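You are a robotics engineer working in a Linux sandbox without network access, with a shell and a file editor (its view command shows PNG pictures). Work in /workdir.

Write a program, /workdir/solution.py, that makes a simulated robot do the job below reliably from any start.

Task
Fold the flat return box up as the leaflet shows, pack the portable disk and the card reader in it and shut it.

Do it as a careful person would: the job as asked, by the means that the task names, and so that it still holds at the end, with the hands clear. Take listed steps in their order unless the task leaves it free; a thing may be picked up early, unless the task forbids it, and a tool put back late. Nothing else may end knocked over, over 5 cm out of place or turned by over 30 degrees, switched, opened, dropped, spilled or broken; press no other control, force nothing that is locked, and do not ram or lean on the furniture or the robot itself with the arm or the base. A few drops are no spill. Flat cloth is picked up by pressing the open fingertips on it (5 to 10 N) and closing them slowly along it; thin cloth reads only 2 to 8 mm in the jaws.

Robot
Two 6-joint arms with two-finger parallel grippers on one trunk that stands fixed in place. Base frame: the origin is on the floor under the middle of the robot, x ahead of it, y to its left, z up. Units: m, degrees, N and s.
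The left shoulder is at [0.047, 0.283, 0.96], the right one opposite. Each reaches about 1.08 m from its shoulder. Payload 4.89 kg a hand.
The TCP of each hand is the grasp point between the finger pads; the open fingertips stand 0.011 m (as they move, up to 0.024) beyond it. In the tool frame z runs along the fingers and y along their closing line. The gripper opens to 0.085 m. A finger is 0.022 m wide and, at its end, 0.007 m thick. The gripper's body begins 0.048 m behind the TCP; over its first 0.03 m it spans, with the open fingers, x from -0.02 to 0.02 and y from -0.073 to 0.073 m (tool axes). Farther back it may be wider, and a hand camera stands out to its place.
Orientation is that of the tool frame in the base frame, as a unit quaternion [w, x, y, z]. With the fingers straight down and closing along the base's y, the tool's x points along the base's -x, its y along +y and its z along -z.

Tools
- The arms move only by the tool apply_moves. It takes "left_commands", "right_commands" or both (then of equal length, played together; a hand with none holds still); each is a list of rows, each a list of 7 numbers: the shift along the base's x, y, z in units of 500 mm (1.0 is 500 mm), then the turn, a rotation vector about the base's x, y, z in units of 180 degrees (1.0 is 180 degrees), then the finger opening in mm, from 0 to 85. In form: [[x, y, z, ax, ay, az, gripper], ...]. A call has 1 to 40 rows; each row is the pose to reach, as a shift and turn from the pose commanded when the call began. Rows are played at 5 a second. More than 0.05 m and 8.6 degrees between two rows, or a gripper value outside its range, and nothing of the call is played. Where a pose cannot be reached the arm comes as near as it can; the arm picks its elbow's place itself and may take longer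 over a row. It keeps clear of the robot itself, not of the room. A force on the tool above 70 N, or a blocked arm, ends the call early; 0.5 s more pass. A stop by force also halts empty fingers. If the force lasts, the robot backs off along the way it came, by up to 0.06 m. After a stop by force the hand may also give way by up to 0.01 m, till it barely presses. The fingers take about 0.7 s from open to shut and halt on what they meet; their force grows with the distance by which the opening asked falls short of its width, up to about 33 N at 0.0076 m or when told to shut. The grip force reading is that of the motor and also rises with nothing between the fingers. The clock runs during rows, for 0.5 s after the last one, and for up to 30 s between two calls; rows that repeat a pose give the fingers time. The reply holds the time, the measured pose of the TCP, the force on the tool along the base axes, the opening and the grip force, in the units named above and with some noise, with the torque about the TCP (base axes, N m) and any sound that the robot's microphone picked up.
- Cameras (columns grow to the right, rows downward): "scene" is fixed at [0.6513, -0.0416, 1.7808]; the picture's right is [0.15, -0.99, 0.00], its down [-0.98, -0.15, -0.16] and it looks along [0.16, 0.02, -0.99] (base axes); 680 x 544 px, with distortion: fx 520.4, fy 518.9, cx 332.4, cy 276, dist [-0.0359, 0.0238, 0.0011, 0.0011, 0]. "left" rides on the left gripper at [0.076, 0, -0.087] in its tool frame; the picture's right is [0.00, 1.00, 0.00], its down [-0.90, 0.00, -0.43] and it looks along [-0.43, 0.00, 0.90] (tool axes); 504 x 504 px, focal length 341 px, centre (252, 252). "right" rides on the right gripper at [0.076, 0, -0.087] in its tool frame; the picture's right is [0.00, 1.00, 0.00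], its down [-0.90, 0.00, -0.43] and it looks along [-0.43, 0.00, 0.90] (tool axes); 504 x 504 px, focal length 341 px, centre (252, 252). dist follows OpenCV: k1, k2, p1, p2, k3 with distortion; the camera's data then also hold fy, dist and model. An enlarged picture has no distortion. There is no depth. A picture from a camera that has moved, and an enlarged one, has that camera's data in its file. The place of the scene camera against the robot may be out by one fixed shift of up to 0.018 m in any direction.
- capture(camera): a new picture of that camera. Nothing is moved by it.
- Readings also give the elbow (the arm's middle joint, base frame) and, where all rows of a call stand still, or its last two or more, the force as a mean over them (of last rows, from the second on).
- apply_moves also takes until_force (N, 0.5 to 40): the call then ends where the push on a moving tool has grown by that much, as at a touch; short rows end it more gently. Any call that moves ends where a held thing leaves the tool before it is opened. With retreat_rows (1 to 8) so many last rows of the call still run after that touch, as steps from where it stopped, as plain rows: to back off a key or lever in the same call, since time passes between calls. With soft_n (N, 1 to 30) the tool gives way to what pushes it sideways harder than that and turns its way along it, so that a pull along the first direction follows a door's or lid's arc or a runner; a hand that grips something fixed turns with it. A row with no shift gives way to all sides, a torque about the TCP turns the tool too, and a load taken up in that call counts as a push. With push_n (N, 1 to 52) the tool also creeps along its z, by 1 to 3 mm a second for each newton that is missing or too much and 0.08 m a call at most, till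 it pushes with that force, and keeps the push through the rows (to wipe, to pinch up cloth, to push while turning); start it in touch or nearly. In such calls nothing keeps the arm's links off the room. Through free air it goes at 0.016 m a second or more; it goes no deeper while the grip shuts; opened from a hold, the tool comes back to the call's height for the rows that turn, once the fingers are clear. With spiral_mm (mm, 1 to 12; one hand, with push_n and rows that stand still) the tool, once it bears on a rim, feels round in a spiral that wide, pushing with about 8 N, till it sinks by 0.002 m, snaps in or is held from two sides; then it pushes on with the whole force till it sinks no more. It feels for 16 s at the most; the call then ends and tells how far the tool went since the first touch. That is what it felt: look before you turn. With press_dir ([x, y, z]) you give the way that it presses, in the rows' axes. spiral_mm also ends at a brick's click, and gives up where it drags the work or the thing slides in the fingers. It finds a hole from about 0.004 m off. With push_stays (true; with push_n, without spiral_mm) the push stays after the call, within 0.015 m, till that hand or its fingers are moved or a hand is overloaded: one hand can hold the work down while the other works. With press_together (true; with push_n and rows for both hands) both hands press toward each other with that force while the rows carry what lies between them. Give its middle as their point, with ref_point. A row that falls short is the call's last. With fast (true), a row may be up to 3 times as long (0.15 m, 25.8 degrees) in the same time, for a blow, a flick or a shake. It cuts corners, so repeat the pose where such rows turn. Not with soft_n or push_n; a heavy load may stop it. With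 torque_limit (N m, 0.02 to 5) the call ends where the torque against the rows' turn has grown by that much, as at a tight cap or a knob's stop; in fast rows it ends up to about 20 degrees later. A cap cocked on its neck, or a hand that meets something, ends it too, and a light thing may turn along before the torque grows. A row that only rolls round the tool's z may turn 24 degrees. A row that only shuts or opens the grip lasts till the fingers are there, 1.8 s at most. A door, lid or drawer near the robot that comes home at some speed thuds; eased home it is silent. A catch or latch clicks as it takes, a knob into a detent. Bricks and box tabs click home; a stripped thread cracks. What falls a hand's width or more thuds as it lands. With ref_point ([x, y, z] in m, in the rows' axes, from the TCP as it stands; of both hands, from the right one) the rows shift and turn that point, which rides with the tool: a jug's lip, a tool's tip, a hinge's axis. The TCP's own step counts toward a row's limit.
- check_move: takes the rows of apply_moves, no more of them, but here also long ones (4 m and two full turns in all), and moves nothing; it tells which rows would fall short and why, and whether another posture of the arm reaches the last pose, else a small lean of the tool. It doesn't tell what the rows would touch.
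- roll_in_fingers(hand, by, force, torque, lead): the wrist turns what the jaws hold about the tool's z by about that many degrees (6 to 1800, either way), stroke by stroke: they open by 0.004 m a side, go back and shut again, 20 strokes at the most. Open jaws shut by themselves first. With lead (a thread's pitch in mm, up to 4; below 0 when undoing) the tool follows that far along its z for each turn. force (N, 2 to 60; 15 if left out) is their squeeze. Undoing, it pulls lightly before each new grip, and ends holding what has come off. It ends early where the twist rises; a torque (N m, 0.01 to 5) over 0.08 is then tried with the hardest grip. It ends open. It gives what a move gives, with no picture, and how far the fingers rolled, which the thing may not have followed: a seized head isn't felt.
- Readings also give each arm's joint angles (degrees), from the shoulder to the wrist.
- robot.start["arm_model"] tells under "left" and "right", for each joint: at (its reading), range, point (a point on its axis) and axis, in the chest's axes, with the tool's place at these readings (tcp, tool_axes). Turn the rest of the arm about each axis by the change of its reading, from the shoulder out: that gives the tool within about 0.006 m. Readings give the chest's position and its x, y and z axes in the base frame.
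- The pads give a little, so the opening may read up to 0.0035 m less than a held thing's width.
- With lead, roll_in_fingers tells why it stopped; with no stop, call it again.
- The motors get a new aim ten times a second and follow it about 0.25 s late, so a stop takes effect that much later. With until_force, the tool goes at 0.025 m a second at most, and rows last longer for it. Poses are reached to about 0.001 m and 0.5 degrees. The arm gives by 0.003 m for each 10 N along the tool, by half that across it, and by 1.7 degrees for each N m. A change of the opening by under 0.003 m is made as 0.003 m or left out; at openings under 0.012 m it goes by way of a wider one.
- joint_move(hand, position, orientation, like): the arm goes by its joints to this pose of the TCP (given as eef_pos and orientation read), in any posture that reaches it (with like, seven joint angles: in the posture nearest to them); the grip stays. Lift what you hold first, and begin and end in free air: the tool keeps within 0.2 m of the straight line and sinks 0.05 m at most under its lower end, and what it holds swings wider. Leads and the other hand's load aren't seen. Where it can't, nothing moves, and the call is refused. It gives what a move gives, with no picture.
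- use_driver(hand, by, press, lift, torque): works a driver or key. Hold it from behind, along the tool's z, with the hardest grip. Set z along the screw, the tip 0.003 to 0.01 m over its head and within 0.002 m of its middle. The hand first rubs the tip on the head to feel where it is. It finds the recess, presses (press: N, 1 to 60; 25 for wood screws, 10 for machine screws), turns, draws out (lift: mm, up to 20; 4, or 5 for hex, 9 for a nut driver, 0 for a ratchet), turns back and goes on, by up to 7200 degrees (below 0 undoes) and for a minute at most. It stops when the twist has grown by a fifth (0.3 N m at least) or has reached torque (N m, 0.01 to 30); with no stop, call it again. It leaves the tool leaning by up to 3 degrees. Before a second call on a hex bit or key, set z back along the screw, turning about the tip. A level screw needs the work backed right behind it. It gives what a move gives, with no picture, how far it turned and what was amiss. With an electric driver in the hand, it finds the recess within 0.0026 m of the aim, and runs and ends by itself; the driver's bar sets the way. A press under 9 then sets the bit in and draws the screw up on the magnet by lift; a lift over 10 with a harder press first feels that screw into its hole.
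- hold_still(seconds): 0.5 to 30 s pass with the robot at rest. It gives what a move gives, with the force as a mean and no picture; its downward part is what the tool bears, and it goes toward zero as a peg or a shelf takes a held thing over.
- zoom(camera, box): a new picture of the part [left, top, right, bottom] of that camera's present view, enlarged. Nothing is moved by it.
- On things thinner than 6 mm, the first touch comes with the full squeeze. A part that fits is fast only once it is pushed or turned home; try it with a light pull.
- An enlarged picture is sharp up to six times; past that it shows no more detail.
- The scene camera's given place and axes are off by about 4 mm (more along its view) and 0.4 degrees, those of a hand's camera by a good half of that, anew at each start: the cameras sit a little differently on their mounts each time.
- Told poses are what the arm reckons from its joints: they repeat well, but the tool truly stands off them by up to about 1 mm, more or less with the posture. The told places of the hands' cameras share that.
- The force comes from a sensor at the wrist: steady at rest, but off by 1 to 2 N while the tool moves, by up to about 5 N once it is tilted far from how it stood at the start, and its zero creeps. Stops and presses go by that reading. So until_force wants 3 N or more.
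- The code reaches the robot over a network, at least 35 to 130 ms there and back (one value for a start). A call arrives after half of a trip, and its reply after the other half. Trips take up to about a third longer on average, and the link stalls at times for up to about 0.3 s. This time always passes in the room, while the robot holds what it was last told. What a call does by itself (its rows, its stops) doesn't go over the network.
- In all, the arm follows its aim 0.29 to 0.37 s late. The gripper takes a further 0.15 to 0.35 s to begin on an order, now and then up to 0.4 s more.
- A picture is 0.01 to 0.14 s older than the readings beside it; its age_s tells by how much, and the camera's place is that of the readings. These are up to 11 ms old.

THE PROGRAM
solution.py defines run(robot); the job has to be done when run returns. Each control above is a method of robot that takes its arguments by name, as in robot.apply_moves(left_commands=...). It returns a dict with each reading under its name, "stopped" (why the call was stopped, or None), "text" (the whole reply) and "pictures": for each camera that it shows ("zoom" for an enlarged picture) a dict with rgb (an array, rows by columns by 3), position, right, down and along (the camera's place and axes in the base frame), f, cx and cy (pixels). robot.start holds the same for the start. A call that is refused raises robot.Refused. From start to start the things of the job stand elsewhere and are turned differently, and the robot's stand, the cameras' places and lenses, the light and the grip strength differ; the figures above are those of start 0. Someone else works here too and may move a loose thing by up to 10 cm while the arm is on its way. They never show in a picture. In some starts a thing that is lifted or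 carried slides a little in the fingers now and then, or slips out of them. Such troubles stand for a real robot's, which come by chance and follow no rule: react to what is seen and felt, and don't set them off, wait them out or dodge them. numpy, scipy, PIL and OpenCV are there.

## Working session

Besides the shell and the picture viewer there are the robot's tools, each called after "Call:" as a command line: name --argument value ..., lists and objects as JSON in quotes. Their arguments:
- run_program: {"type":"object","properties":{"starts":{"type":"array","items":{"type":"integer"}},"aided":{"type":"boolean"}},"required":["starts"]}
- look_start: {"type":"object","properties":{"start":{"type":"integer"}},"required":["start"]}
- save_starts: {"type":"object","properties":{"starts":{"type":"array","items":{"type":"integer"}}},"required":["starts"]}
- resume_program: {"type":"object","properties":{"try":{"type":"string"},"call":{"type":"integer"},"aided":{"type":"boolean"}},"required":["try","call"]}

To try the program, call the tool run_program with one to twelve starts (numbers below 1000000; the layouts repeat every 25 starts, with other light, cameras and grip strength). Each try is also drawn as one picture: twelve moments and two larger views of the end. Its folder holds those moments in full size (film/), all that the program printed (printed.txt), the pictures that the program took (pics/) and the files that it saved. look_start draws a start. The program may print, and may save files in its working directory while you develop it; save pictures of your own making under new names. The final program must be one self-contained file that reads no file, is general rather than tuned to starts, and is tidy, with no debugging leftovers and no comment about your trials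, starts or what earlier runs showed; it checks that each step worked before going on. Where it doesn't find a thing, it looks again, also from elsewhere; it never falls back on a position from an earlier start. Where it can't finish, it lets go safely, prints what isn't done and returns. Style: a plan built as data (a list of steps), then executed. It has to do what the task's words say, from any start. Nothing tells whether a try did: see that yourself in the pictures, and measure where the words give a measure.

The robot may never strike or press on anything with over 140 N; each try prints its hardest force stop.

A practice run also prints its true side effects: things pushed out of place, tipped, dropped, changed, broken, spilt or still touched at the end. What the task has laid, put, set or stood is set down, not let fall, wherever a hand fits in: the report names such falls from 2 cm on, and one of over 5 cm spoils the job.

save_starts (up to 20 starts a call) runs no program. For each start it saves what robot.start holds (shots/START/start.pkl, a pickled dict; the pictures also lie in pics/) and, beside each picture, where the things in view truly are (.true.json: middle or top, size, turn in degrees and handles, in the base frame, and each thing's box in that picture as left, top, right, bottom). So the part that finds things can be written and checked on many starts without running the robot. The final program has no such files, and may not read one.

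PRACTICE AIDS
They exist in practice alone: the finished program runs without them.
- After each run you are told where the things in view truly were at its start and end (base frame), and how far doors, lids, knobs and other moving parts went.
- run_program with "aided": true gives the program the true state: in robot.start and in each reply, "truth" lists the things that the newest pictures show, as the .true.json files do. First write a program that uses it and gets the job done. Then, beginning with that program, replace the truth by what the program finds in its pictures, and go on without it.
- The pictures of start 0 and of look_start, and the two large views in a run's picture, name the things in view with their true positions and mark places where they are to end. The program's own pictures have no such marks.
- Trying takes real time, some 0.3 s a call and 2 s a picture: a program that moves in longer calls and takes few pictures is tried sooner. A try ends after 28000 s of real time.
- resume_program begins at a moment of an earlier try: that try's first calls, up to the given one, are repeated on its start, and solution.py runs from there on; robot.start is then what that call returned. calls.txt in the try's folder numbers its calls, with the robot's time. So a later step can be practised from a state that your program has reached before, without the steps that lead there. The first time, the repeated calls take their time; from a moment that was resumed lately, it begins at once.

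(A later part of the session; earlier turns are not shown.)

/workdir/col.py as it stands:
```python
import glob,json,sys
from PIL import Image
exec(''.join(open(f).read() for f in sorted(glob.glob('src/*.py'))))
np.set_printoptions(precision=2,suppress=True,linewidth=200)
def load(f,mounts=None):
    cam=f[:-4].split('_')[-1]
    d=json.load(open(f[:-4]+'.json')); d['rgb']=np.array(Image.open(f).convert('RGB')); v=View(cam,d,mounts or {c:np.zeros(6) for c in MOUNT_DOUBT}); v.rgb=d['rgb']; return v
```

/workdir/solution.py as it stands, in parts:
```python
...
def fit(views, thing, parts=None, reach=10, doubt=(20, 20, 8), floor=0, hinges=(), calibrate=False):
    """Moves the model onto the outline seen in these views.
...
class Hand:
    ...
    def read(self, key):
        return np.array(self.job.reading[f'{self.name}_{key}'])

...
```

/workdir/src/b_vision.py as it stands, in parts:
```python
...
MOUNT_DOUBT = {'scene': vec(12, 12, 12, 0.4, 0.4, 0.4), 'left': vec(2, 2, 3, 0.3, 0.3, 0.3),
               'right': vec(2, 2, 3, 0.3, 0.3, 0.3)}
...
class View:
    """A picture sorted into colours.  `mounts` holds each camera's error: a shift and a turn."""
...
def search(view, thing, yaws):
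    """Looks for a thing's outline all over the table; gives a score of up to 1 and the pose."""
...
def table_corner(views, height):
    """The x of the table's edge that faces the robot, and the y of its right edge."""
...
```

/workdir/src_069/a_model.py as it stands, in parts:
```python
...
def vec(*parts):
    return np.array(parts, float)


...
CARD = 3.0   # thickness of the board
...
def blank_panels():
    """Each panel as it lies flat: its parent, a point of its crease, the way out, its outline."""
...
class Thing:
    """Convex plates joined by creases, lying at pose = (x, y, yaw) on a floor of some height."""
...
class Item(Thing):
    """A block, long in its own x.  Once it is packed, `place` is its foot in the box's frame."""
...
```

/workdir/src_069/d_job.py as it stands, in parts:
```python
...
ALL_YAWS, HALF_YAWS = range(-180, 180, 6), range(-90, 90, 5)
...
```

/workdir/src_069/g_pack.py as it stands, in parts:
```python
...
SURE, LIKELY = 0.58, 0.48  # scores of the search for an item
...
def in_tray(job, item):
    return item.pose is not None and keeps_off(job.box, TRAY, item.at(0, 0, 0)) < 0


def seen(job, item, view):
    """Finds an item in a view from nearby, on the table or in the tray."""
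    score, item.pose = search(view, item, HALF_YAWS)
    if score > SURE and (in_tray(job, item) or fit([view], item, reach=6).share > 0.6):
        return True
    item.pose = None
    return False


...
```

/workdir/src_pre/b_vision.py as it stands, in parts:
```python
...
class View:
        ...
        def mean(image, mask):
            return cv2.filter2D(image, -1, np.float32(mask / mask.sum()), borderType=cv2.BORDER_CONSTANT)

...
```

```bash
cd /workdir && cat /tmp/bash_jobs.1000/a981a89c0307/stdout | tail -3; python3 - <<'E'
import pickle,numpy as np
np.set_printoptions(precision=1,suppress=True,linewidth=200)
R=pickle.load(open('v/a4.pkl','rb'))
for name in ('portable disk','card reader'):
    r=[x for x in R if x[1]==name]
    print(name,len(r))
    S=np.array([[x[2],x[3]] for x in r])
    se=[.45,.5,.58,.65,.7,.75,.8,.85,.9,1.01]; sh=[-.1,.01,.3,.5,.6,.7,.8,.9,1.01]
    H=np.histogram2d(S[:,0],S[:,1],[se,sh])[0].astype(int)
    print('     ',sh[1:]); 
    for a,h in zip(se,H): print(a,h)
    for x in r:
        if x[2]>0.58 and 0.01<x[3] and (x[3]<0.8 or x[2]<0.7): print('   ',x[0][5:],round(x[2],2),round(x[3],2),x[4],x[6])
E
```

```text
2
823
portable disk 381
      [0.01, 0.3, 0.5, 0.6, 0.7, 0.8, 0.9, 1.01]
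0.45 [1 0 1 0 0 0 0 0]
0.5 [4 0 3 0 3 1 0 0]
0.58 [1 0 1 1 4 0 0 3]
0.65 [ 5  0  1  1  0  2  2 10]
0.7 [ 5  0  1  1  0  0  1 35]
0.75 [26  0  2  0  0  0  0 35]
0.8 [77  0  0  0  0  0  0 16]
0.85 [124   0   0   0   0   0   0  10]
0.9 [4 0 0 0 0 0 0 0]
    062_start2004/pics/264_right.png 0.67 1.0 [ 841.  -132.9  -27.5] [ 821.2 -165.8 1022.1]
    062_start2006/pics/263_right.png 0.69 1.0 [ 684.5 -103.7  -57.5] [ 658.8 -135.  1022.5]
    066_start3008/pics/269_right.png 0.7 1.0 [779.  -94.6 -90. ] [ 760.7 -129.8 1022.1]
    066_start3009/pics/137_right.png 0.61 0.69 [ 842.8 -185.5  -21.3] [ 806.  -101.2 1022.1]
    069_start4017/pics/273_right.png 0.63 1.0 [ 742.3 -217.   -31. ] [ 774.3 -191.6 1023. ]
    069_start4020/pics/276_right.png 0.7 1.0 [720.1 -92.7 -47.2] [ 697.  -123.5 1022.6]
    054_start47/pics/285_right.png 0.77 0.39 [790.1  37.7 -49.5] [ 776.4    6.4 1021.9]
    054_start47/pics/287_right.png 0.62 0.4 [795.4  27.7 -40.2] [ 744.3   91.7 1022.9]
    054_start47/pics/289_right.png 0.79 0.44 [795.3  43.4 -62.2] [ 778.6   -8.9 1021.6]
    055_start28/pics/284_right.png 0.58 0.56 [705.3  16.8  -0.8] [ 666.9 -161.1 1022.5]
    055_start28/pics/289_right.png 0.6 1.0 [705.5  17.1  -0.3] [ 682.   -15.8 1022.9]
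    055_start30/pics/288_right.png 0.68 0.77 [759.7  49.3 -79.2] [ 727.4    8.9 1022.7]
    055_start30/pics/298_right.png 0.68 0.78 [759.3  49.2 -78.5] [ 727.4    8.2 1022.4]
    056_start29/pics/259_right.png 0.68 1.0 [ 768.6 -173.6  -27.8] [ 817.5 -163.7 1022.4]
    056_start30/pics/263_right.png 0.7 1.0 [ 761.6 -134.7  -46.1] [ 739.  -165.6 1022.6]
    056_start30/pics/283_right.png 0.69 0.8 [774.9  49.  -90.8] [ 745.6    8.5 1022.9]
    056_start48/pics/275_right.png 0.67 0.47 [769.3  44.1  76.6] [ 749.1    5.4 1022.4]
    056_start48/pics/279_right.png 0.7 0.51 [763.   49.2 -91.3] [ 761.5   -6.7 1022.6]
    056_start48/pics/295_right.png 0.7 0.47 [769.5  43.6  76.1] [ 745.8   -1.3 1022.8]
    056_start48/pics/299_right.png 0.7 0.55 [765.8  47.6 -96.3] [ 763.7   -6.4 1022.5]
    056_start48/pics/325_right.png 0.65 1.0 [761.4  52.6 -90.1] [ 737.5   20.7 1023.1]
    056_start50/pics/293_right.png 0.61 0.6 [804.   67.9  -0.2] [ 779.    26.5 1022.7]
    057_start32/pics/284_right.png 0.63 0.65 [804.   64.7  -0.7] [ 775.9   29.5 1022.4]
    057_start33/pics/296_right.png 0.69 1.0 [782.3 -96.6 -90. ] [ 760.8 -132.6 1022.4]
    057_start55/pics/279_right.png 0.67 0.8 [776.1  48.6  89.4] [ 751.7   14.2 1021.7]
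    057_start56/pics/264_right.png 0.69 1.0 [ 681.4 -104.1  -57.4] [ 662.3 -136.1 1022.4]
    057_start75/pics/287_right.png 0.59 0.68 [783.   64.5  -0.6] [ 778.7   24.2 1022.8]
    058_start1009/pics/131_right.png 0.62 1.0 [ 831.7 -179.3  -20.8] [ 791.6  -75.5 1021.7]
    058_start1020/pics/260_right.png 0.7 1.0 [716.9 -96.4 -47. ] [ 697.1 -125.8 1022.2]
card reader 442
      [0.01, 0.3, 0.5, 0.6, 0.7, 0.8, 0.9, 1.01]
0.45 [17  4  9 10  2  0  0  7]
0.5 [ 5  2  4  7  7  0 11 15]
0.58 [ 3  0  4 18  3  0  0  9]
0.65 [1 1 0 0 1 1 1 6]
0.7 [ 1  0  0  0  0  0  0 10]
0.75 [3 0 0 1 0 0 1 8]
0.8 [1 0 0 0 0 0 0 4]
0.85 [18  0  0  0  0  0  1 37]
0.9 [ 51   0   0   0   0   0   4 154]
    066_start3005/pics/266_right.png 0.62 0.98 [ 887.4 -158.2  -65.2] [ 678.9 -158.9 1023.1]
    066_start3010/pics/312_right.png 0.69 1.0 [809.1 -76.7 -69.1] [ 721.    93.8 1022.5]
    066_start3010/pics/318_right.png 0.67 0.98 [809.  -76.7 -69.3] [ 719.5   92.3 1022.3]
    066_start3012/pics/287_right.png 0.67 1.0 [ 897.3 -192.    -2.8] [ 677.2 -222.6 1022.3]
    066_start3012/pics/302_right.png 0.65 0.67 [ 888.  -191.5   -2.8] [ 676.8 -219.6 1021.7]
    069_start4012/pics/310_right.png 0.62 0.5 [1022.4   16.8   83. ] [ 913.1   41.3 1021.4]
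    069_start4012/pics/312_right.png 0.6 0.59 [1021.7   22.8   82.8] [ 947.4  -32.3 1022. ]
    069_start4012/pics/321_right.png 0.62 0.57 [1056.8   23.4  -92.5] [ 946.5  -28.8 1021.9]
    069_start4012/pics/347_right.png 0.62 0.49 [1057.7   16.7  -92.4] [ 912.3   40.6 1021.9]
    069_start4012/pics/349_right.png 0.6 0.52 [1056.4   23.7  -92.6] [ 952.2  -42.7 1022.1]
    069_start4012/pics/384_right.png 0.63 0.47 [1057.7   17.2  -92.4] [ 913.    40.7 1022.1]
    069_start4012/pics/387_right.png 0.6 0.52 [1056.6   23.5  -92.6] [ 952.3  -43.6 1021.8]
    069_start4013/pics/281_right.png 0.61 0.54 [1092.6   51.9  -87.8] [ 913.    41.6 1022.3]
    069_start4013/pics/307_right.png 0.61 0.55 [1092.9   51.   -87.7] [ 912.8   40.7 1022.5]
    069_start4013/pics/326_right.png 0.61 0.53 [1092.9   51.2  -87.7] [ 913.3   40.6 1022.7]
    069_start4013/pics/346_right.png 0.61 0.57 [1092.9   51.6  -87.8] [ 913.1   40.4 1022.5]
    069_start4013/pics/365_right.png 0.61 0.52 [1093.4   51.1  -87.7] [ 913.1   41.  1022.8]
    069_start4013/pics/385_right.png 0.61 0.54 [1093.2   51.   -87.7] [ 912.6   40.1 1022.6]
    069_start4013/pics/403_right.png 0.61 0.54 [1092.9   50.9  -87.7] [ 913.2   41.2 1022.4]
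    069_start4013/pics/422_right.png 0.61 0.52 [1093.    51.5  -87.6] [ 913.1   41.3 1022.6]
    054_start27/pics/252_right.png 0.59 0.97 [711.2 -75.6  72.2] [ 820.7 -231.1 1022.2]
    054_start47/pics/285_right.png 0.65 0.73 [807.3 -61.1 -17.9] [ 776.4    6.4 1021.9]
    054_start47/pics/289_right.png 0.67 0.86 [800.2 -59.  -17.9] [ 778.6   -8.9 1021.6]
    054_start47/pics/339_right.png 0.59 1.0 [799.8 -57.8 -17.9] [ 744.    91.7 1022.2]
    054_start47/pics/346_right.png 0.59 1.0 [799.7 -57.9 -17.8] [ 743.4   91.8 1022.9]
    055_start28/pics/289_right.png 0.66 0.98 [ 783.2 -177.8  -89.7] [ 682.   -15.8 1022.9]
    055_start28/pics/302_right.png 0.67 1.0 [ 783.2 -177.5  -89.7] [ 682.2  -14.6 1023.2]
    055_start28/pics/372_right.png 0.62 0.6 [1097.5  -97.7  -82.5] [ 990.3 -158.6 1022.6]
    055_start28/pics/406_right.png 0.62 0.59 [1097.7  -97.9  -82.5] [ 989.6 -158.2 1023.1]
    055_start28/pics/433_right.png 0.62 0.61 [1097.9  -97.7  -82.5] [ 990.3 -158.7 1022.7]
    055_start28/pics/461_right.png 0.62 0.6 [1097.7  -97.7  -82.6] [ 989.8 -157.9 1023. ]
    055_start30/pics/283_right.png 0.58 1.0 [ 887.2 -163.4  -65.1] [ 679.8 -156.8 1022.2]
    056_start30/pics/260_right.png 0.61 1.0 [ 887.3 -163.6  -65.1] [ 682.4 -158.3 1021.9]
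    056_start48/pics/310_right.png 0.61 0.62 [1001.7  101.8  -91.2] [ 912.8   40.8 1022.8]
    057_start55/pics/259_right.png 0.61 0.97 [ 883.4 -160.   -65.1] [ 680.1 -159.3 1022.2]
    057_start55/pics/274_right.png 0.64 0.98 [ 883.6 -160.2  -65.1] [ 680.7 -159.4 1021.4]
    057_start56/pics/317_right.png 0.59 0.38 [708.1  30.1 -73.3] [ 791.9 -133.6 1022.9]
    057_start56/pics/322_right.png 0.62 0.59 [1003.   -44.1  -92.4] [ 969.3  -90.6 1022.7]
    057_start56/pics/326_right.png 0.67 0.29 [711.9  34.6 -82.2] [ 738.5 -151.2 1022.5]
    057_start56/pics/328_right.png 0.77 0.5 [724.1  31.5  77.3] [ 694.    -0.1 1023.3]
    057_start56/pics/332_right.png 0.61 0.62 [1003.2  -45.2  -92.5] [ 966.5  -81.7 1022.5]
    057_start56/pics/338_right.png 0.59 0.38 [1003.6  -57.   -92.4] [ 913.2   41.4 1022.3]
    057_start56/pics/341_right.png 0.61 0.58 [1002.9  -44.   -92.6] [ 971.9  -98.  1022.5]
    058_start1002/pics/262_right.png 0.6 0.95 [713.9 -72.6  72.6] [ 823.6 -228.6 1021.9]
    058_start1005/pics/262_right.png 0.66 0.98 [ 881.5 -159.5  -64.9] [ 679.8 -158.6 1021.8]
```

```bash
cd /workdir && python3 - <<'E'
import pickle,numpy as np
np.set_printoptions(precision=1,suppress=True,linewidth=200)
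R=pickle.load(open('v/a4.pkl','rb'))
for x in R:
    if 0.48<x[2]<=0.58 and x[2]+x[3]>1.22:
        sure=[y for y in R if y[1]==x[1] and y[0].split('/')[1]==x[0].split('/')[1] and y[2]>0.65 and y[3]>0.8]
        d=min([np.abs((y[4]-x[4]+90)%180-90).max() if np.abs(y[4]-x[4])[:2].max()<50 else 99 for y in sure] or [99])
        print(x[0][5:],x[1][:4],round(x[2],2),round(x[3],2),x[4],x[5],round(d,1))
E
```

```text
062_start2004/pics/264_right.png card 0.55 0.97 [1017.9 -197.2   15.6] [0.7 0.4 1. ] 2.7
062_start2007/pics/273_right.png card 0.53 1.0 [959.  -89.7 -97. ] [0.4 0.7 1. ] 0.8
062_start2007/pics/298_right.png card 0.5 1.0 [958.9 -91.   82.9] [0.4 0.5 0.9] 0.8
066_start3019/pics/129_right.png card 0.51 0.97 [962.1 -57.1 -70.7] [0.4 0.6 0.9] 0.5
069_start4004/pics/265_right.png card 0.52 0.97 [1021.6 -199.5   15.8] [0.7 0.4 1.1] 0.5
069_start4012/pics/297_right.png card 0.56 0.86 [ 890.6 -196.3   -2.7] [0.7 0.4 1. ] 1.7
069_start4012/pics/334_right.png card 0.56 0.88 [ 890.8 -196.1   -2.6] [0.7 0.4 1. ] 1.6
069_start4012/pics/372_right.png card 0.57 0.86 [ 891.  -196.3   -2.7] [0.7 0.4 1. ] 1.8
069_start4012/pics/403_right.png card 0.57 0.88 [ 890.9 -196.3   -2.7] [0.6 0.4 1. ] 1.8
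069_start4013/pics/273_right.png card 0.53 0.9 [718.9 -99.8 -16.9] [0.5 0.4 0.9] 99
069_start4013/pics/299_right.png card 0.53 0.88 [718.9 -99.8 -16.9] [0.5 0.4 0.9] 99
069_start4013/pics/318_right.png card 0.53 0.88 [719.1 -99.9 -16.9] [0.6 0.4 0.9] 99
069_start4013/pics/338_right.png card 0.53 0.9 [719.1 -99.8 -16.9] [0.5 0.4 0.9] 99
069_start4013/pics/357_right.png card 0.53 0.88 [719.1 -99.6 -16.9] [0.5 0.4 0.9] 99
069_start4013/pics/377_right.png card 0.53 0.88 [ 719.1 -100.   -16.9] [0.5 0.4 0.9] 99
069_start4013/pics/395_right.png card 0.53 0.88 [719.  -99.7 -16.8] [0.5 0.4 0.9] 99
069_start4013/pics/414_right.png card 0.53 0.88 [ 719.2 -100.   -16.9] [0.5 0.4 0.9] 99
069_start4022/pics/136_right.png port 0.53 0.74 [ 803.9 -145.7   13.2] [19.5  4.6  0.8] 8.9
069_start4022/pics/281_right.png card 0.56 1.0 [800.9 -59.5 -18.3] [0.6 0.4 0.9] 0.5
069_start4022/pics/288_right.png card 0.57 1.0 [800.8 -59.8 -18.4] [0.6 0.4 1. ] 0.5
054_start4/pics/252_right.png card 0.53 1.0 [1020.8 -201.4   14.9] [0.7 0.4 1. ] 2.0
054_start44/pics/124_right.png card 0.54 0.97 [959.3 -58.4 -70.8] [0.4 0.6 0.9] 0.3
054_start47/pics/287_right.png card 0.57 1.0 [799.8 -58.  -17.7] [0.6 0.4 1. ] 0.9
055_start30/pics/268_right.png card 0.56 1.0 [ 887.4 -163.6  -65.4] [0.4 0.6 0.9] 99
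055_start48/pics/273_right.png card 0.52 0.92 [753.8 118.8 -89.9] [1.7 1.8 1.2] 99
055_start48/pics/284_right.png card 0.5 0.95 [755.5 136.2 -89.2] [1.7 1.8 1.4] 99
056_start30/pics/256_right.png card 0.57 1.0 [ 887.3 -163.4  -65.1] [0.4 0.6 0.9] 0.2
058_start1009/pics/138_right.png port 0.57 0.66 [ 848.6 -186.   -20.8] [18.7  7.1  0.8] 17.0
```

```bash
cd /workdir && python3 - <<'E'
p='src/g_pack.py'; s=open(p).read()
s=s.replace("""    if score > SURE and (in_tray(job, item) or fit([view], item, reach=6).share > 0.6):
        return True
    item.pose = None
    return False
""","""    if score > LIKELY and not in_tray(job, item):
        # On the table its edges show as well, and they tell it from the leaflet.
        sure = score + fit([view], item, reach=6).share > 1.3
    else:
        sure = score > SURE
    if not sure:
        item.pose = None
    return sure
""")
open(p,'w').write(s)
E
python3 build.py final && awk 'length>100' solution.py; python3 -m pyflakes solution.py 2>&1 | head
```

```text
python3.13: No module named pyflakes
```

Call:
run_program --starts '[4013,4012]'

```text
start 4013: the program ran to its end; ended at 743 s after 285 calls; force stops 0; side effects: none; picture: runs/071_start4013/film.png
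truly, at the start (base frame, m): flat return box middle [0.764, 0.148, 0.741], turned -1.0 degrees; portable disk middle [0.914, -0.212, 0.748], turned 140.0 degrees; flat return box inside top [0.764, 0.149, 0.743], turned -1.0 degrees; card reader middle [0.721, -0.103, 0.748], turned -17.0 degrees; flat return box left lid wing middle [0.66, 0.354, 0.741], turned to 0.0 degrees (shut 90.0, open 0.0); flat return box lid middle [0.767, 0.349, 0.741], turned to 0.0 degrees (shut 90.0, open 0.0); flat return box left back ear middle [0.648, 0.252, 0.741], turned to 0.0 degrees (shut 90.0, open 0.0); flat return box back wall middle [0.766, 0.251, 0.741], turned to -0.0 degrees (shut 90.0, open 0.0); flat return box lid flap middle [0.769, 0.442, 0.741], turned to 0.0 degrees (shut 90.0, open 0.0); flat return box right lid wing middle [0.875, 0.351, 0.741], turned to 0.0 degrees (shut 90.0, open 0.0); flat return box left side middle [0.646, 0.15, 0.741], turned to 0.0 degrees (shut 90.0, open 0.0); flat return box right back ear middle [0.884, 0.249, 0.741], turned to 0.0 degrees (shut 90.0, open 0.0); flat return box right side middle [0.882, 0.146, 0.741], turned to 0.0 degrees (shut 90.0, open 0.0); flat return box inner wall middle [0.762, -0.015, 0.741], turned to -0.0 degrees (shut 90.0, open 0.0); flat return box left front ear middle [0.645, 0.047, 0.741], turned to -0.0 degrees (shut 90.0, open 0.0); flat return box front wall middle [0.763, 0.044, 0.741], turned to -0.0 degrees (shut 90.0, open 0.0)
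truly, at the end (base frame, m): flat return box middle [0.744, 0.123, 0.741], turned 0.0 degrees; portable disk middle [0.789, 0.13, 0.751], turned -84.0 degrees; flat return box inside top [0.744, 0.125, 0.743], turned 0.0 degrees; card reader middle [0.718, 0.125, 0.751], turned -91.0 degrees; laser pickup middle [0.678, 0.75, 0.745], turned -80.0 degrees; flat return box left back ear middle [0.682, 0.197, 0.768], turned to 89.6 degrees (shut 90.0, open 0.0); flat return box left front ear middle [0.681, 0.05, 0.768], turned to 89.6 degrees (shut 90.0, open 0.0); spindle platter middle [0.778, 0.73, 0.745], turned -90.0 degrees; flat return box wall top middle [0.744, 0.05, 0.795], turned to 87.4 degrees (shut 90.0, open 0.0); flat return box back wall middle [0.744, 0.2, 0.768], turned to 89.4 degrees (shut 90.0, open 0.0); flat return box front wall middle [0.744, 0.046, 0.768], turned to 89.5 degrees (shut 90.0, open 0.0); flat return box inner wall middle [0.744, 0.053, 0.769], turned to 91.8 degrees (shut 90.0, open 0.0); flat return box lid flap middle [0.744, 0.057, 0.77], turned to 88.4 degrees (shut 90.0, open 0.0); flat return box left lid wing middle [0.656, 0.126, 0.773], turned to 88.0 degrees (shut 90.0, open 0.0); flat return box left side middle [0.652, 0.123, 0.768], turned to 89.5 degrees (shut 90.0, open 0.0)
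truly, parts that move: flat return box left lid wing turns from 90 (shut) to 0 (open) degrees: 0 at the start, 0 to 166.5 on the way, 88 at the end; flat return box lid turns from 90 (shut) to 0 (open) degrees: 0 at the start, -0.2 to 91.7 on the way, 91.7 at the end; flat return box left back ear turns from 90 (shut) to 0 (open) degrees: 0 at the start, -78.9 to 90.1 on the way, 89.6 at the end; flat return box back wall turns from 90 (shut) to 0 (open) degrees: -0 at the start, -1.2 to 90.5 on the way, 89.4 at the end; flat return box lid flap turns from 90 (shut) to 0 (open) degrees: 0 at the start, 0 to 127.5 on the way, 88.4 at the end; flat return box right lid wing turns from 90 (shut) to 0 (open) degrees: 0 at the start, 0 to 166.3 on the way, 88 at the end; flat return box left side turns from 90 (shut) to 0 (open) degrees: 0 at the start, 0 to 161.9 on the way, 89.5 at the end; flat return box right back ear turns from 90 (shut) to 0 (open) degrees: 0 at the start, -78.3 to 90.1 on the way, 89.6 at the end
Done.

start 4012: the program ran to its end; ended at 709 s after 273 calls; force stops 0; side effects: none; picture: runs/071_start4012/film.png
truly, at the start (base frame, m): flat return box middle [0.824, 0.169, 0.741], turned 7.0 degrees; portable disk middle [0.7, -0.188, 0.748], turned 78.0 degrees; flat return box inside top [0.824, 0.171, 0.743], turned 7.0 degrees; card reader middle [0.891, -0.192, 0.748], turned 177.0 degrees; flat return box left back ear middle [0.695, 0.256, 0.741], turned to 0.0 degrees (shut 90.0, open 0.0); flat return box left lid wing middle [0.693, 0.358, 0.741], turned to 0.0 degrees (shut 90.0, open 0.0); flat return box left side middle [0.707, 0.154, 0.741], turned to -0.0 degrees (shut 90.0, open 0.0); flat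 return box back wall middle [0.812, 0.271, 0.741], turned to -0.0 degrees (shut 90.0, open 0.0); flat return box lid middle [0.799, 0.369, 0.741], turned to 0.0 degrees (shut 90.0, open 0.0); flat return box left front ear middle [0.72, 0.052, 0.741], turned to -0.0 degrees (shut 90.0, open 0.0); flat return box lid flap middle [0.788, 0.461, 0.741], turned to 0.0 degrees (shut 90.0, open 0.0); flat return box inner wall middle [0.845, 0.008, 0.741], turned to -0.0 degrees (shut 90.0, open 0.0); flat return box wall top middle [0.841, 0.037, 0.741], turned to -0.0 degrees (shut 90.0, open 0.0); flat return box front wall middle [0.837, 0.066, 0.741], turned to -0.0 degrees (shut 90.0, open 0.0); flat return box right lid wing middle [0.905, 0.385, 0.741], turned to 0.0 degrees (shut 90.0, open 0.0)
truly, at the end (base frame, m): flat return box middle [0.742, 0.124, 0.741], turned 0.0 degrees; portable disk middle [0.792, 0.127, 0.751], turned -88.0 degrees; flat return box inside top [0.742, 0.125, 0.743], turned 0.0 degrees; card reader middle [0.72, 0.125, 0.751], turned -90.0 degrees; flat return box left back ear middle [0.68, 0.197, 0.768], turned to 89.6 degrees (shut 90.0, open 0.0); flat return box left front ear middle [0.679, 0.05, 0.768], turned to 89.6 degrees (shut 90.0, open 0.0); flat return box wall top middle [0.742, 0.05, 0.794], turned to 90.9 degrees (shut 90.0, open 0.0); flat return box back wall middle [0.742, 0.2, 0.768], turned to 89.5 degrees (shut 90.0, open 0.0); flat return box front wall middle [0.742, 0.047, 0.768], turned to 89.5 degrees (shut 90.0, open 0.0); flat return box inner wall middle [0.742, 0.054, 0.768], turned to 88.4 degrees (shut 90.0, open 0.0); flat return box lid flap middle [0.742, 0.058, 0.766], turned to 87.1 degrees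 (shut 90.0, open 0.0); flat return box left lid wing middle [0.654, 0.127, 0.771], turned to 88.0 degrees (shut 90.0, open 0.0); flat return box left side middle [0.65, 0.124, 0.768], turned to 89.5 degrees (shut 90.0, open 0.0); flat return box right back ear middle [0.804, 0.197, 0.768], turned to 89.6 degrees (shut 90.0, open 0.0)
truly, parts that move: flat return box left back ear turns from 90 (shut) to 0 (open) degrees: 0 at the start, -78.8 to 90.1 on the way, 89.6 at the end; flat return box left lid wing turns from 90 (shut) to 0 (open) degrees: 0 at the start, 0 to 166.3 on the way, 88 at the end; flat return box left side turns from 90 (shut) to 0 (open) degrees: -0 at the start, -0 to 161.6 on the way, 89.5 at the end; flat return box back wall turns from 90 (shut) to 0 (open) degrees: -0 at the start, -1.1 to 90.5 on the way, 89.5 at the end; flat return box lid turns from 90 (shut) to 0 (open) degrees: 0 at the start, -0.2 to 93 on the way, 93 at the end; flat return box left front ear turns from 90 (shut) to 0 (open) degrees: -0 at the start, -78.9 to 90.9 on the way, 89.6 at the end; flat return box lid flap turns from 90 (shut) to 0 (open) degrees: 0 at the start, 0 to 129.8 on the way, 87.1 at the end; flat return box inner wall turns from 90 (shut) to 0 (open) degrees: -0 at the start, -0.1 to 124.5 on the way, 88.4 at the end
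Done.
```

```bash
cd /workdir && cat > a5.py <<'E'
exec(open('col.py').read())
import os
ims=[]
for d in sorted(glob.glob(f'runs/{sys.argv[1]}_*')):
    fs=sorted(glob.glob(d+'/pics/0[0-4]*.png'))
    hi=[f for f in fs if f.endswith('right.png') and not os.path.basename(f).startswith('000') and json.load(open(f[:-4]+'.json'))['position'][2]>1.14]
    f=hi[-1]; n=int(os.path.basename(f)[:3])
    sc=[g for g in fs if g.endswith('scene.png') and int(os.path.basename(g)[:3])>n][0]
    hands=[load(g) for g in fs if not g.endswith('scene.png') and 0<int(os.path.basename(g)[:3])<=n][-6:]
    v,s=load(f),load(sc)
    out=f"{d[-6:]} corner hands {table_corner(hands,740)} scene {table_corner([s],740)} all {table_corner(hands+[s],740)}"
    for a in (('portable disk','navy',96,52,16),('card reader','white',80,44,17)):
        it=Item(*a); it.floor=740
        for w in (v,s):
            sc_,p=search(w,it,HALF_YAWS); out+=f' | {sc_:.2f} {p}'
    print(out); ims.append(v.rgb)
ims+=[0*ims[0]]*(-len(ims)%4)
W=np.vstack([np.hstack(ims[i:i+4]) for i in range(0,len(ims),4)])
Image.fromarray(W).resize((1400,W.shape[0]*1400//W.shape[1])).save('v/a5.png')
E
python3 a5.py 071
```

```text
rt4012 corner hands [ 594. -248.] scene [ 597. -254.] all [ 594. -254.] | 0.81 [ 702. -188.   80.] | 0.84 [ 696. -194.   80.] | 0.80 [ 897. -191.   -5.] | 0.91 [ 891. -197.   -5.]
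rt4013 corner hands [ 597. -299.] scene [ 744. -503.] all [ 600. -299.] | 0.58 [ 912. -215.  -40.] | 0.00 None | 0.86 [ 723. -107.  -15.] | 0.43 [ 618. -293.  -85.]
```

View /workdir/v/a5.png

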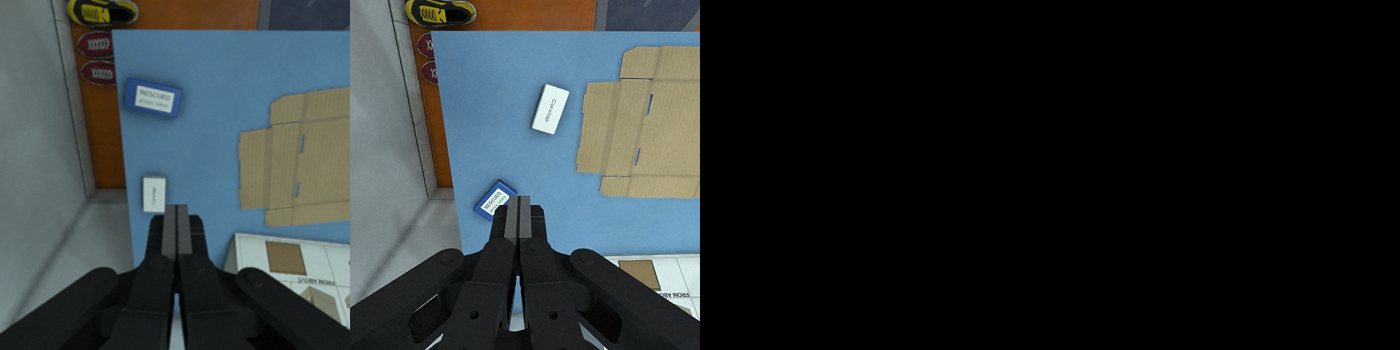

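Call:
save_starts --starts '[7000,7001,7002,7003,7004,7005,7006,7007,7008,7009,7010,7011,7012,7013,7014,7015,7016,7017,7018,7019]'

```text
shots/7000: start.pkl, pics/000_scene.true.json, pics/000_right.true.json, pics/000_left.true.json
shots/7001: start.pkl, pics/000_scene.true.json, pics/000_right.true.json, pics/000_left.true.json
shots/7002: start.pkl, pics/000_scene.true.json, pics/000_right.true.json, pics/000_left.true.json
shots/7003: start.pkl, pics/000_scene.true.json, pics/000_right.true.json, pics/000_left.true.json
shots/7004: start.pkl, pics/000_scene.true.json, pics/000_right.true.json, pics/000_left.true.json
shots/7005: start.pkl, pics/000_scene.true.json, pics/000_right.true.json, pics/000_left.true.json
shots/7006: start.pkl, pics/000_scene.true.json, pics/000_right.true.json, pics/000_left.true.json
shots/7007: start.pkl, pics/000_scene.true.json, pics/000_right.true.json, pics/000_left.true.json
shots/7008: start.pkl, pics/000_scene.true.json, pics/000_right.true.json, pics/000_left.true.json
shots/7009: start.pkl, pics/000_scene.true.json, pics/000_right.true.json, pics/000_left.true.json
shots/7010: start.pkl, pics/000_scene.true.json, pics/000_right.true.json, pics/000_left.true.json
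shots/7011: start.pkl, pics/000_scene.true.json, pics/000_right.true.json, pics/000_left.true.json
shots/7012: start.pkl, pics/000_scene.true.json, pics/000_right.true.json, pics/000_left.true.json
shots/7013: start.pkl, pics/000_scene.true.json, pics/000_right.true.json, pics/000_left.true.json
shots/7014: start.pkl, pics/000_scene.true.json, pics/000_right.true.json, pics/000_left.true.json
shots/7015: start.pkl, pics/000_scene.true.json, pics/000_right.true.json, pics/000_left.true.json
shots/7016: start.pkl, pics/000_scene.true.json, pics/000_right.true.json, pics/000_left.true.json
shots/7017: start.pkl, pics/000_scene.true.json, pics/000_right.true.json, pics/000_left.true.json
shots/7018: start.pkl, pics/000_scene.true.json, pics/000_right.true.json, pics/000_left.true.json
shots/7019: start.pkl, pics/000_scene.true.json, pics/000_right.true.json, pics/000_left.true.json
```

Call:
save_starts --starts '[7020,7021,7022,7023,7024,7038,7063,7088,7113,7138,7163,7188,7025,7026,7027,7028,7029,7030,7031,7032]'

```text
shots/7020: start.pkl, pics/000_scene.true.json, pics/000_right.true.json, pics/000_left.true.json
shots/7021: start.pkl, pics/000_scene.true.json, pics/000_right.true.json, pics/000_left.true.json
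shots/7022: start.pkl, pics/000_scene.true.json, pics/000_right.true.json, pics/000_left.true.json
shots/7023: start.pkl, pics/000_scene.true.json, pics/000_right.true.json, pics/000_left.true.json
shots/7024: start.pkl, pics/000_scene.true.json, pics/000_right.true.json, pics/000_left.true.json
shots/7038: start.pkl, pics/000_scene.true.json, pics/000_right.true.json, pics/000_left.true.json
shots/7063: start.pkl, pics/000_scene.true.json, pics/000_right.true.json, pics/000_left.true.json
shots/7088: start.pkl, pics/000_scene.true.json, pics/000_right.true.json, pics/000_left.true.json
shots/7113: start.pkl, pics/000_scene.true.json, pics/000_right.true.json, pics/000_left.true.json
shots/7138: start.pkl, pics/000_scene.true.json, pics/000_right.true.json, pics/000_left.true.json
shots/7163: start.pkl, pics/000_scene.true.json, pics/000_right.true.json, pics/000_left.true.json
shots/7188: start.pkl, pics/000_scene.true.json, pics/000_right.true.json, pics/000_left.true.json
shots/7025: start.pkl, pics/000_scene.true.json, pics/000_right.true.json, pics/000_left.true.json
shots/7026: start.pkl, pics/000_scene.true.json, pics/000_right.true.json, pics/000_left.true.json
shots/7027: start.pkl, pics/000_scene.true.json, pics/000_right.true.json, pics/000_left.true.json
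shots/7028: start.pkl, pics/000_scene.true.json, pics/000_right.true.json, pics/000_left.true.json
shots/7029: start.pkl, pics/000_scene.true.json, pics/000_right.true.json, pics/000_left.true.json
shots/7030: start.pkl, pics/000_scene.true.json, pics/000_right.true.json, pics/000_left.true.json
shots/7031: start.pkl, pics/000_scene.true.json, pics/000_right.true.json, pics/000_left.true.json
shots/7032: start.pkl, pics/000_scene.true.json, pics/000_right.true.json, pics/000_left.true.json
```

```bash
cd /workdir && cat > a6.py <<'E'
exec(open('col.py').read())
R=[]
for d in sorted(glob.glob('shots/*/pics'))+sorted(glob.glob('runs/06[269]*/pics')):
    for cam in ('scene','left','right'):
        f=f'{d}/000_{cam}.png'
        v=load(f); t=v.colours['table']
        px=np.median(v.rgb[t],0) if t.any() else np.zeros(3)
        R.append((f,(v.rgb.min(2)>250).mean(),t.mean(),*px,np.log((px[0]+6)/(px[2]+6)),np.log((px[2]+6)/(px[1]+6))))
A=np.array([r[1:] for r in R])
print(len(R)); print(np.percentile(A,[0,1,5,50,95,99,100],axis=0))
for r in R:
    if r[1]>0.04 or r[2]<0.1 or r[4]<90 or r[4]>190: print(r[0],np.array(r[1:]))
E
python3 a6.py
```

```text
363
[[  0.     0.    54.    59.    73.    -0.66   0.07]
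 [  0.     0.01  74.24 105.62 124.62  -0.61   0.1 ]
 [  0.     0.15  83.1  116.1  140.    -0.56   0.12]
 [  0.     0.27 102.   141.   166.    -0.47   0.16]
 [  0.     0.38 130.   174.   203.9   -0.37   0.21]
 [  0.02   0.42 146.76 192.28 232.28  -0.28   0.23]
 [  0.63   0.48 168.   211.   254.    -0.24   0.25]]
shots/4013/pics/000_scene.png [  0.63   0.04 168.   190.   230.    -0.3    0.19]
shots/5009/pics/000_right.png [  0.     0.01 105.   144.   172.    -0.47   0.17]
shots/7009/pics/000_right.png [  0.     0.    94.   132.   150.    -0.44   0.12]
shots/7022/pics/000_left.png [  0.02   0.19 146.   196.   236.    -0.47   0.18]
shots/7024/pics/000_left.png [  0.03   0.26 148.   211.   253.    -0.52   0.18]
runs/062_start2016/pics/000_left.png [  0.02   0.23 146.   200.   238.    -0.47   0.17]
runs/066_start3008/pics/000_right.png [ 0.    0.01 59.   65.   80.   -0.28  0.19]
runs/066_start3009/pics/000_right.png [  0.     0.01 110.   149.   178.    -0.46   0.17]
runs/066_start3015/pics/000_right.png [  0.     0.23 150.   211.   254.    -0.51   0.18]
runs/069_start4008/pics/000_right.png [ 0.    0.01 54.   59.   73.   -0.28  0.2 ]
runs/069_start4013/pics/000_scene.png [  0.63   0.04 168.   190.   230.    -0.3    0.19]
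runs/069_start4020/pics/000_right.png [  0.     0.   101.   137.   159.    -0.43   0.14]
```

```bash
cd /workdir && cat > a7.py <<'E'
exec(open('col.py').read())
import os
def load2(f,mounts,gain=1,blur=0,cast=(1,1,1)):
    cam=f[:-4].split('_')[-1]
    d=json.load(open(f[:-4]+'.json')); a=np.float32(Image.open(f).convert('RGB'))
    if cam!='scene':
        if blur: a=cv2.GaussianBlur(a,(0,0),blur)
        a=a*gain*np.array(cast)
    d['rgb']=np.uint8(np.clip(a,0,255)); return View(cam,d,mounts)
d='runs/071_start4013/pics'
fs=[f for f in sorted(glob.glob(d+'/0[0-2]*.png')) if 10<int(os.path.basename(f)[:3]) and 'scene' not in f]
print([os.path.basename(f) for f in fs])
down=[f for f in sorted(glob.glob(d+'/2[4-9]*_right.png')) if json.load(open(f[:-4]+'.json'))['along'][2]<-0.995]
for kw in ({},dict(gain=.5),dict(gain=.6),dict(gain=1.5),dict(gain=1.7),dict(gain=1.9),dict(blur=1),dict(blur=1.6),dict(blur=2.2),dict(cast=(1.15,1,.87)),dict(cast=(.87,1,1.15)),dict(cast=(1,1.1,1))):
    m={c:np.zeros(6) for c in MOUNT_DOUBT}
    box=Thing('box','card',blank_panels(),CARD); box.pose=vec(768,151,0); box.floor=740
    V=[load2(f,m,**kw) for f in fs]
    fit(V[:1],box,reach=12); fit(V,box,reach=25,calibrate=True); r=fit(V,box,reach=6,calibrate=True)
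    out=f'{str(kw):28} box {r.share:.2f} {box.pose} dz {m["left"][2]:.1f} {m["right"][2]:.1f}'
    for a in (('portable disk','navy',96,52,16),('card reader','white',80,44,17)):
        out+=' |'
        for f in down:
            it=Item(*a); it.floor=740; v=load2(f,m,**kw); s,it.pose=search(v,it,HALF_YAWS)
            if s>0.45: out+=f' {s:.2f}/{fit([v],it,reach=6).share:.2f}'
            else: out+=' -'
    print(out,flush=True)
E
time python3 a7.py
```

```text
['014_left.png', '016_left.png', '019_left.png', '023_right.png', '025_right.png', '028_right.png']
{}                           box 0.94 [765.31 148.55  -1.  ] dz 2.5 -4.3 | - 0.58/0.63 0.83/1.00 0.84/0.00 0.88/0.00 - | - 0.91/1.00 - - - 0.90/1.00
{'gain': 0.5}                box 0.94 [765.33 148.56  -0.99] dz 2.4 -4.5 | - 0.58/0.66 0.83/1.00 0.84/0.00 0.87/0.00 - | - 0.91/1.00 - - - 0.90/1.00
{'gain': 0.6}                box 0.94 [765.32 148.56  -0.99] dz 2.4 -4.4 | - 0.57/0.66 0.83/1.00 0.84/0.00 0.87/0.00 - | - 0.91/1.00 - - - 0.90/1.00
{'gain': 1.5}                box 0.93 [765.27 148.42  -1.01] dz 2.1 -4.3 | - 0.57/0.65 0.84/1.00 0.83/0.00 0.85/0.00 - | - 0.91/1.00 - - - 0.91/1.00
{'gain': 1.7}                box 0.93 [765.3  148.53  -0.92] dz 2.1 -4.1 | - 0.79/0.34 0.86/1.00 0.61/0.00 0.74/0.00 - | - 0.58/0.00 - 0.49/0.85 - 0.90/0.96
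{'gain': 1.9}                box 0.89 [765.   148.09  -1.05] dz 2.2 -4.2 | - - 0.62/0.32 0.56/0.00 0.71/0.00 0.79/0.42 | 0.56/0.00 0.57/0.96 - 0.51/0.75 0.52/0.00 0.63/0.00
{'blur': 1}                  box 0.93 [765.31 148.53  -1.01] dz 2.6 -4.3 | - 0.58/0.66 0.84/1.00 0.83/0.00 0.85/0.00 - | - 0.91/1.00 - - - 0.91/1.00
{'blur': 1.6}                box 0.87 [765.31 148.51  -1.01] dz 2.6 -4.2 | - 0.57/0.65 0.83/1.00 0.83/0.00 0.83/0.00 - | - 0.91/1.00 - - - 0.91/1.00
{'blur': 2.2}                box 0.72 [765.29 148.46  -1.02] dz 2.7 -4.1 | - 0.56/0.65 0.82/1.00 0.82/0.00 0.79/0.00 - | - 0.92/0.98 - - - 0.91/0.98
{'cast': (1.15, 1, 0.87)}    box 0.88 [764.47 147.75  -0.92] dz 1.8 -4.6 | - 0.58/0.64 0.83/1.00 0.81/0.00 0.89/0.00 - | - 0.92/1.00 - - - 0.91/1.00
{'cast': (0.87, 1, 1.15)}    box 0.00 [768. 151.   0.] dz 0.0 0.0 | - 0.47/0.22 - - - - | - - - - - -
{'cast': (1, 1.1, 1)}        box 0.94 [765.31 148.55  -1.  ] dz 2.5 -4.3 | - 0.58/0.66 0.83/1.00 0.84/0.00 0.88/0.00 - | - 0.91/1.00 - - - 0.90/1.00
real	5m50.734s
user	5m37.182s
sys	0m2.082s
```

```bash
cd /workdir && cp -r src src_071 && cp solution.py solution_071.py
```

```text
(no output)
```

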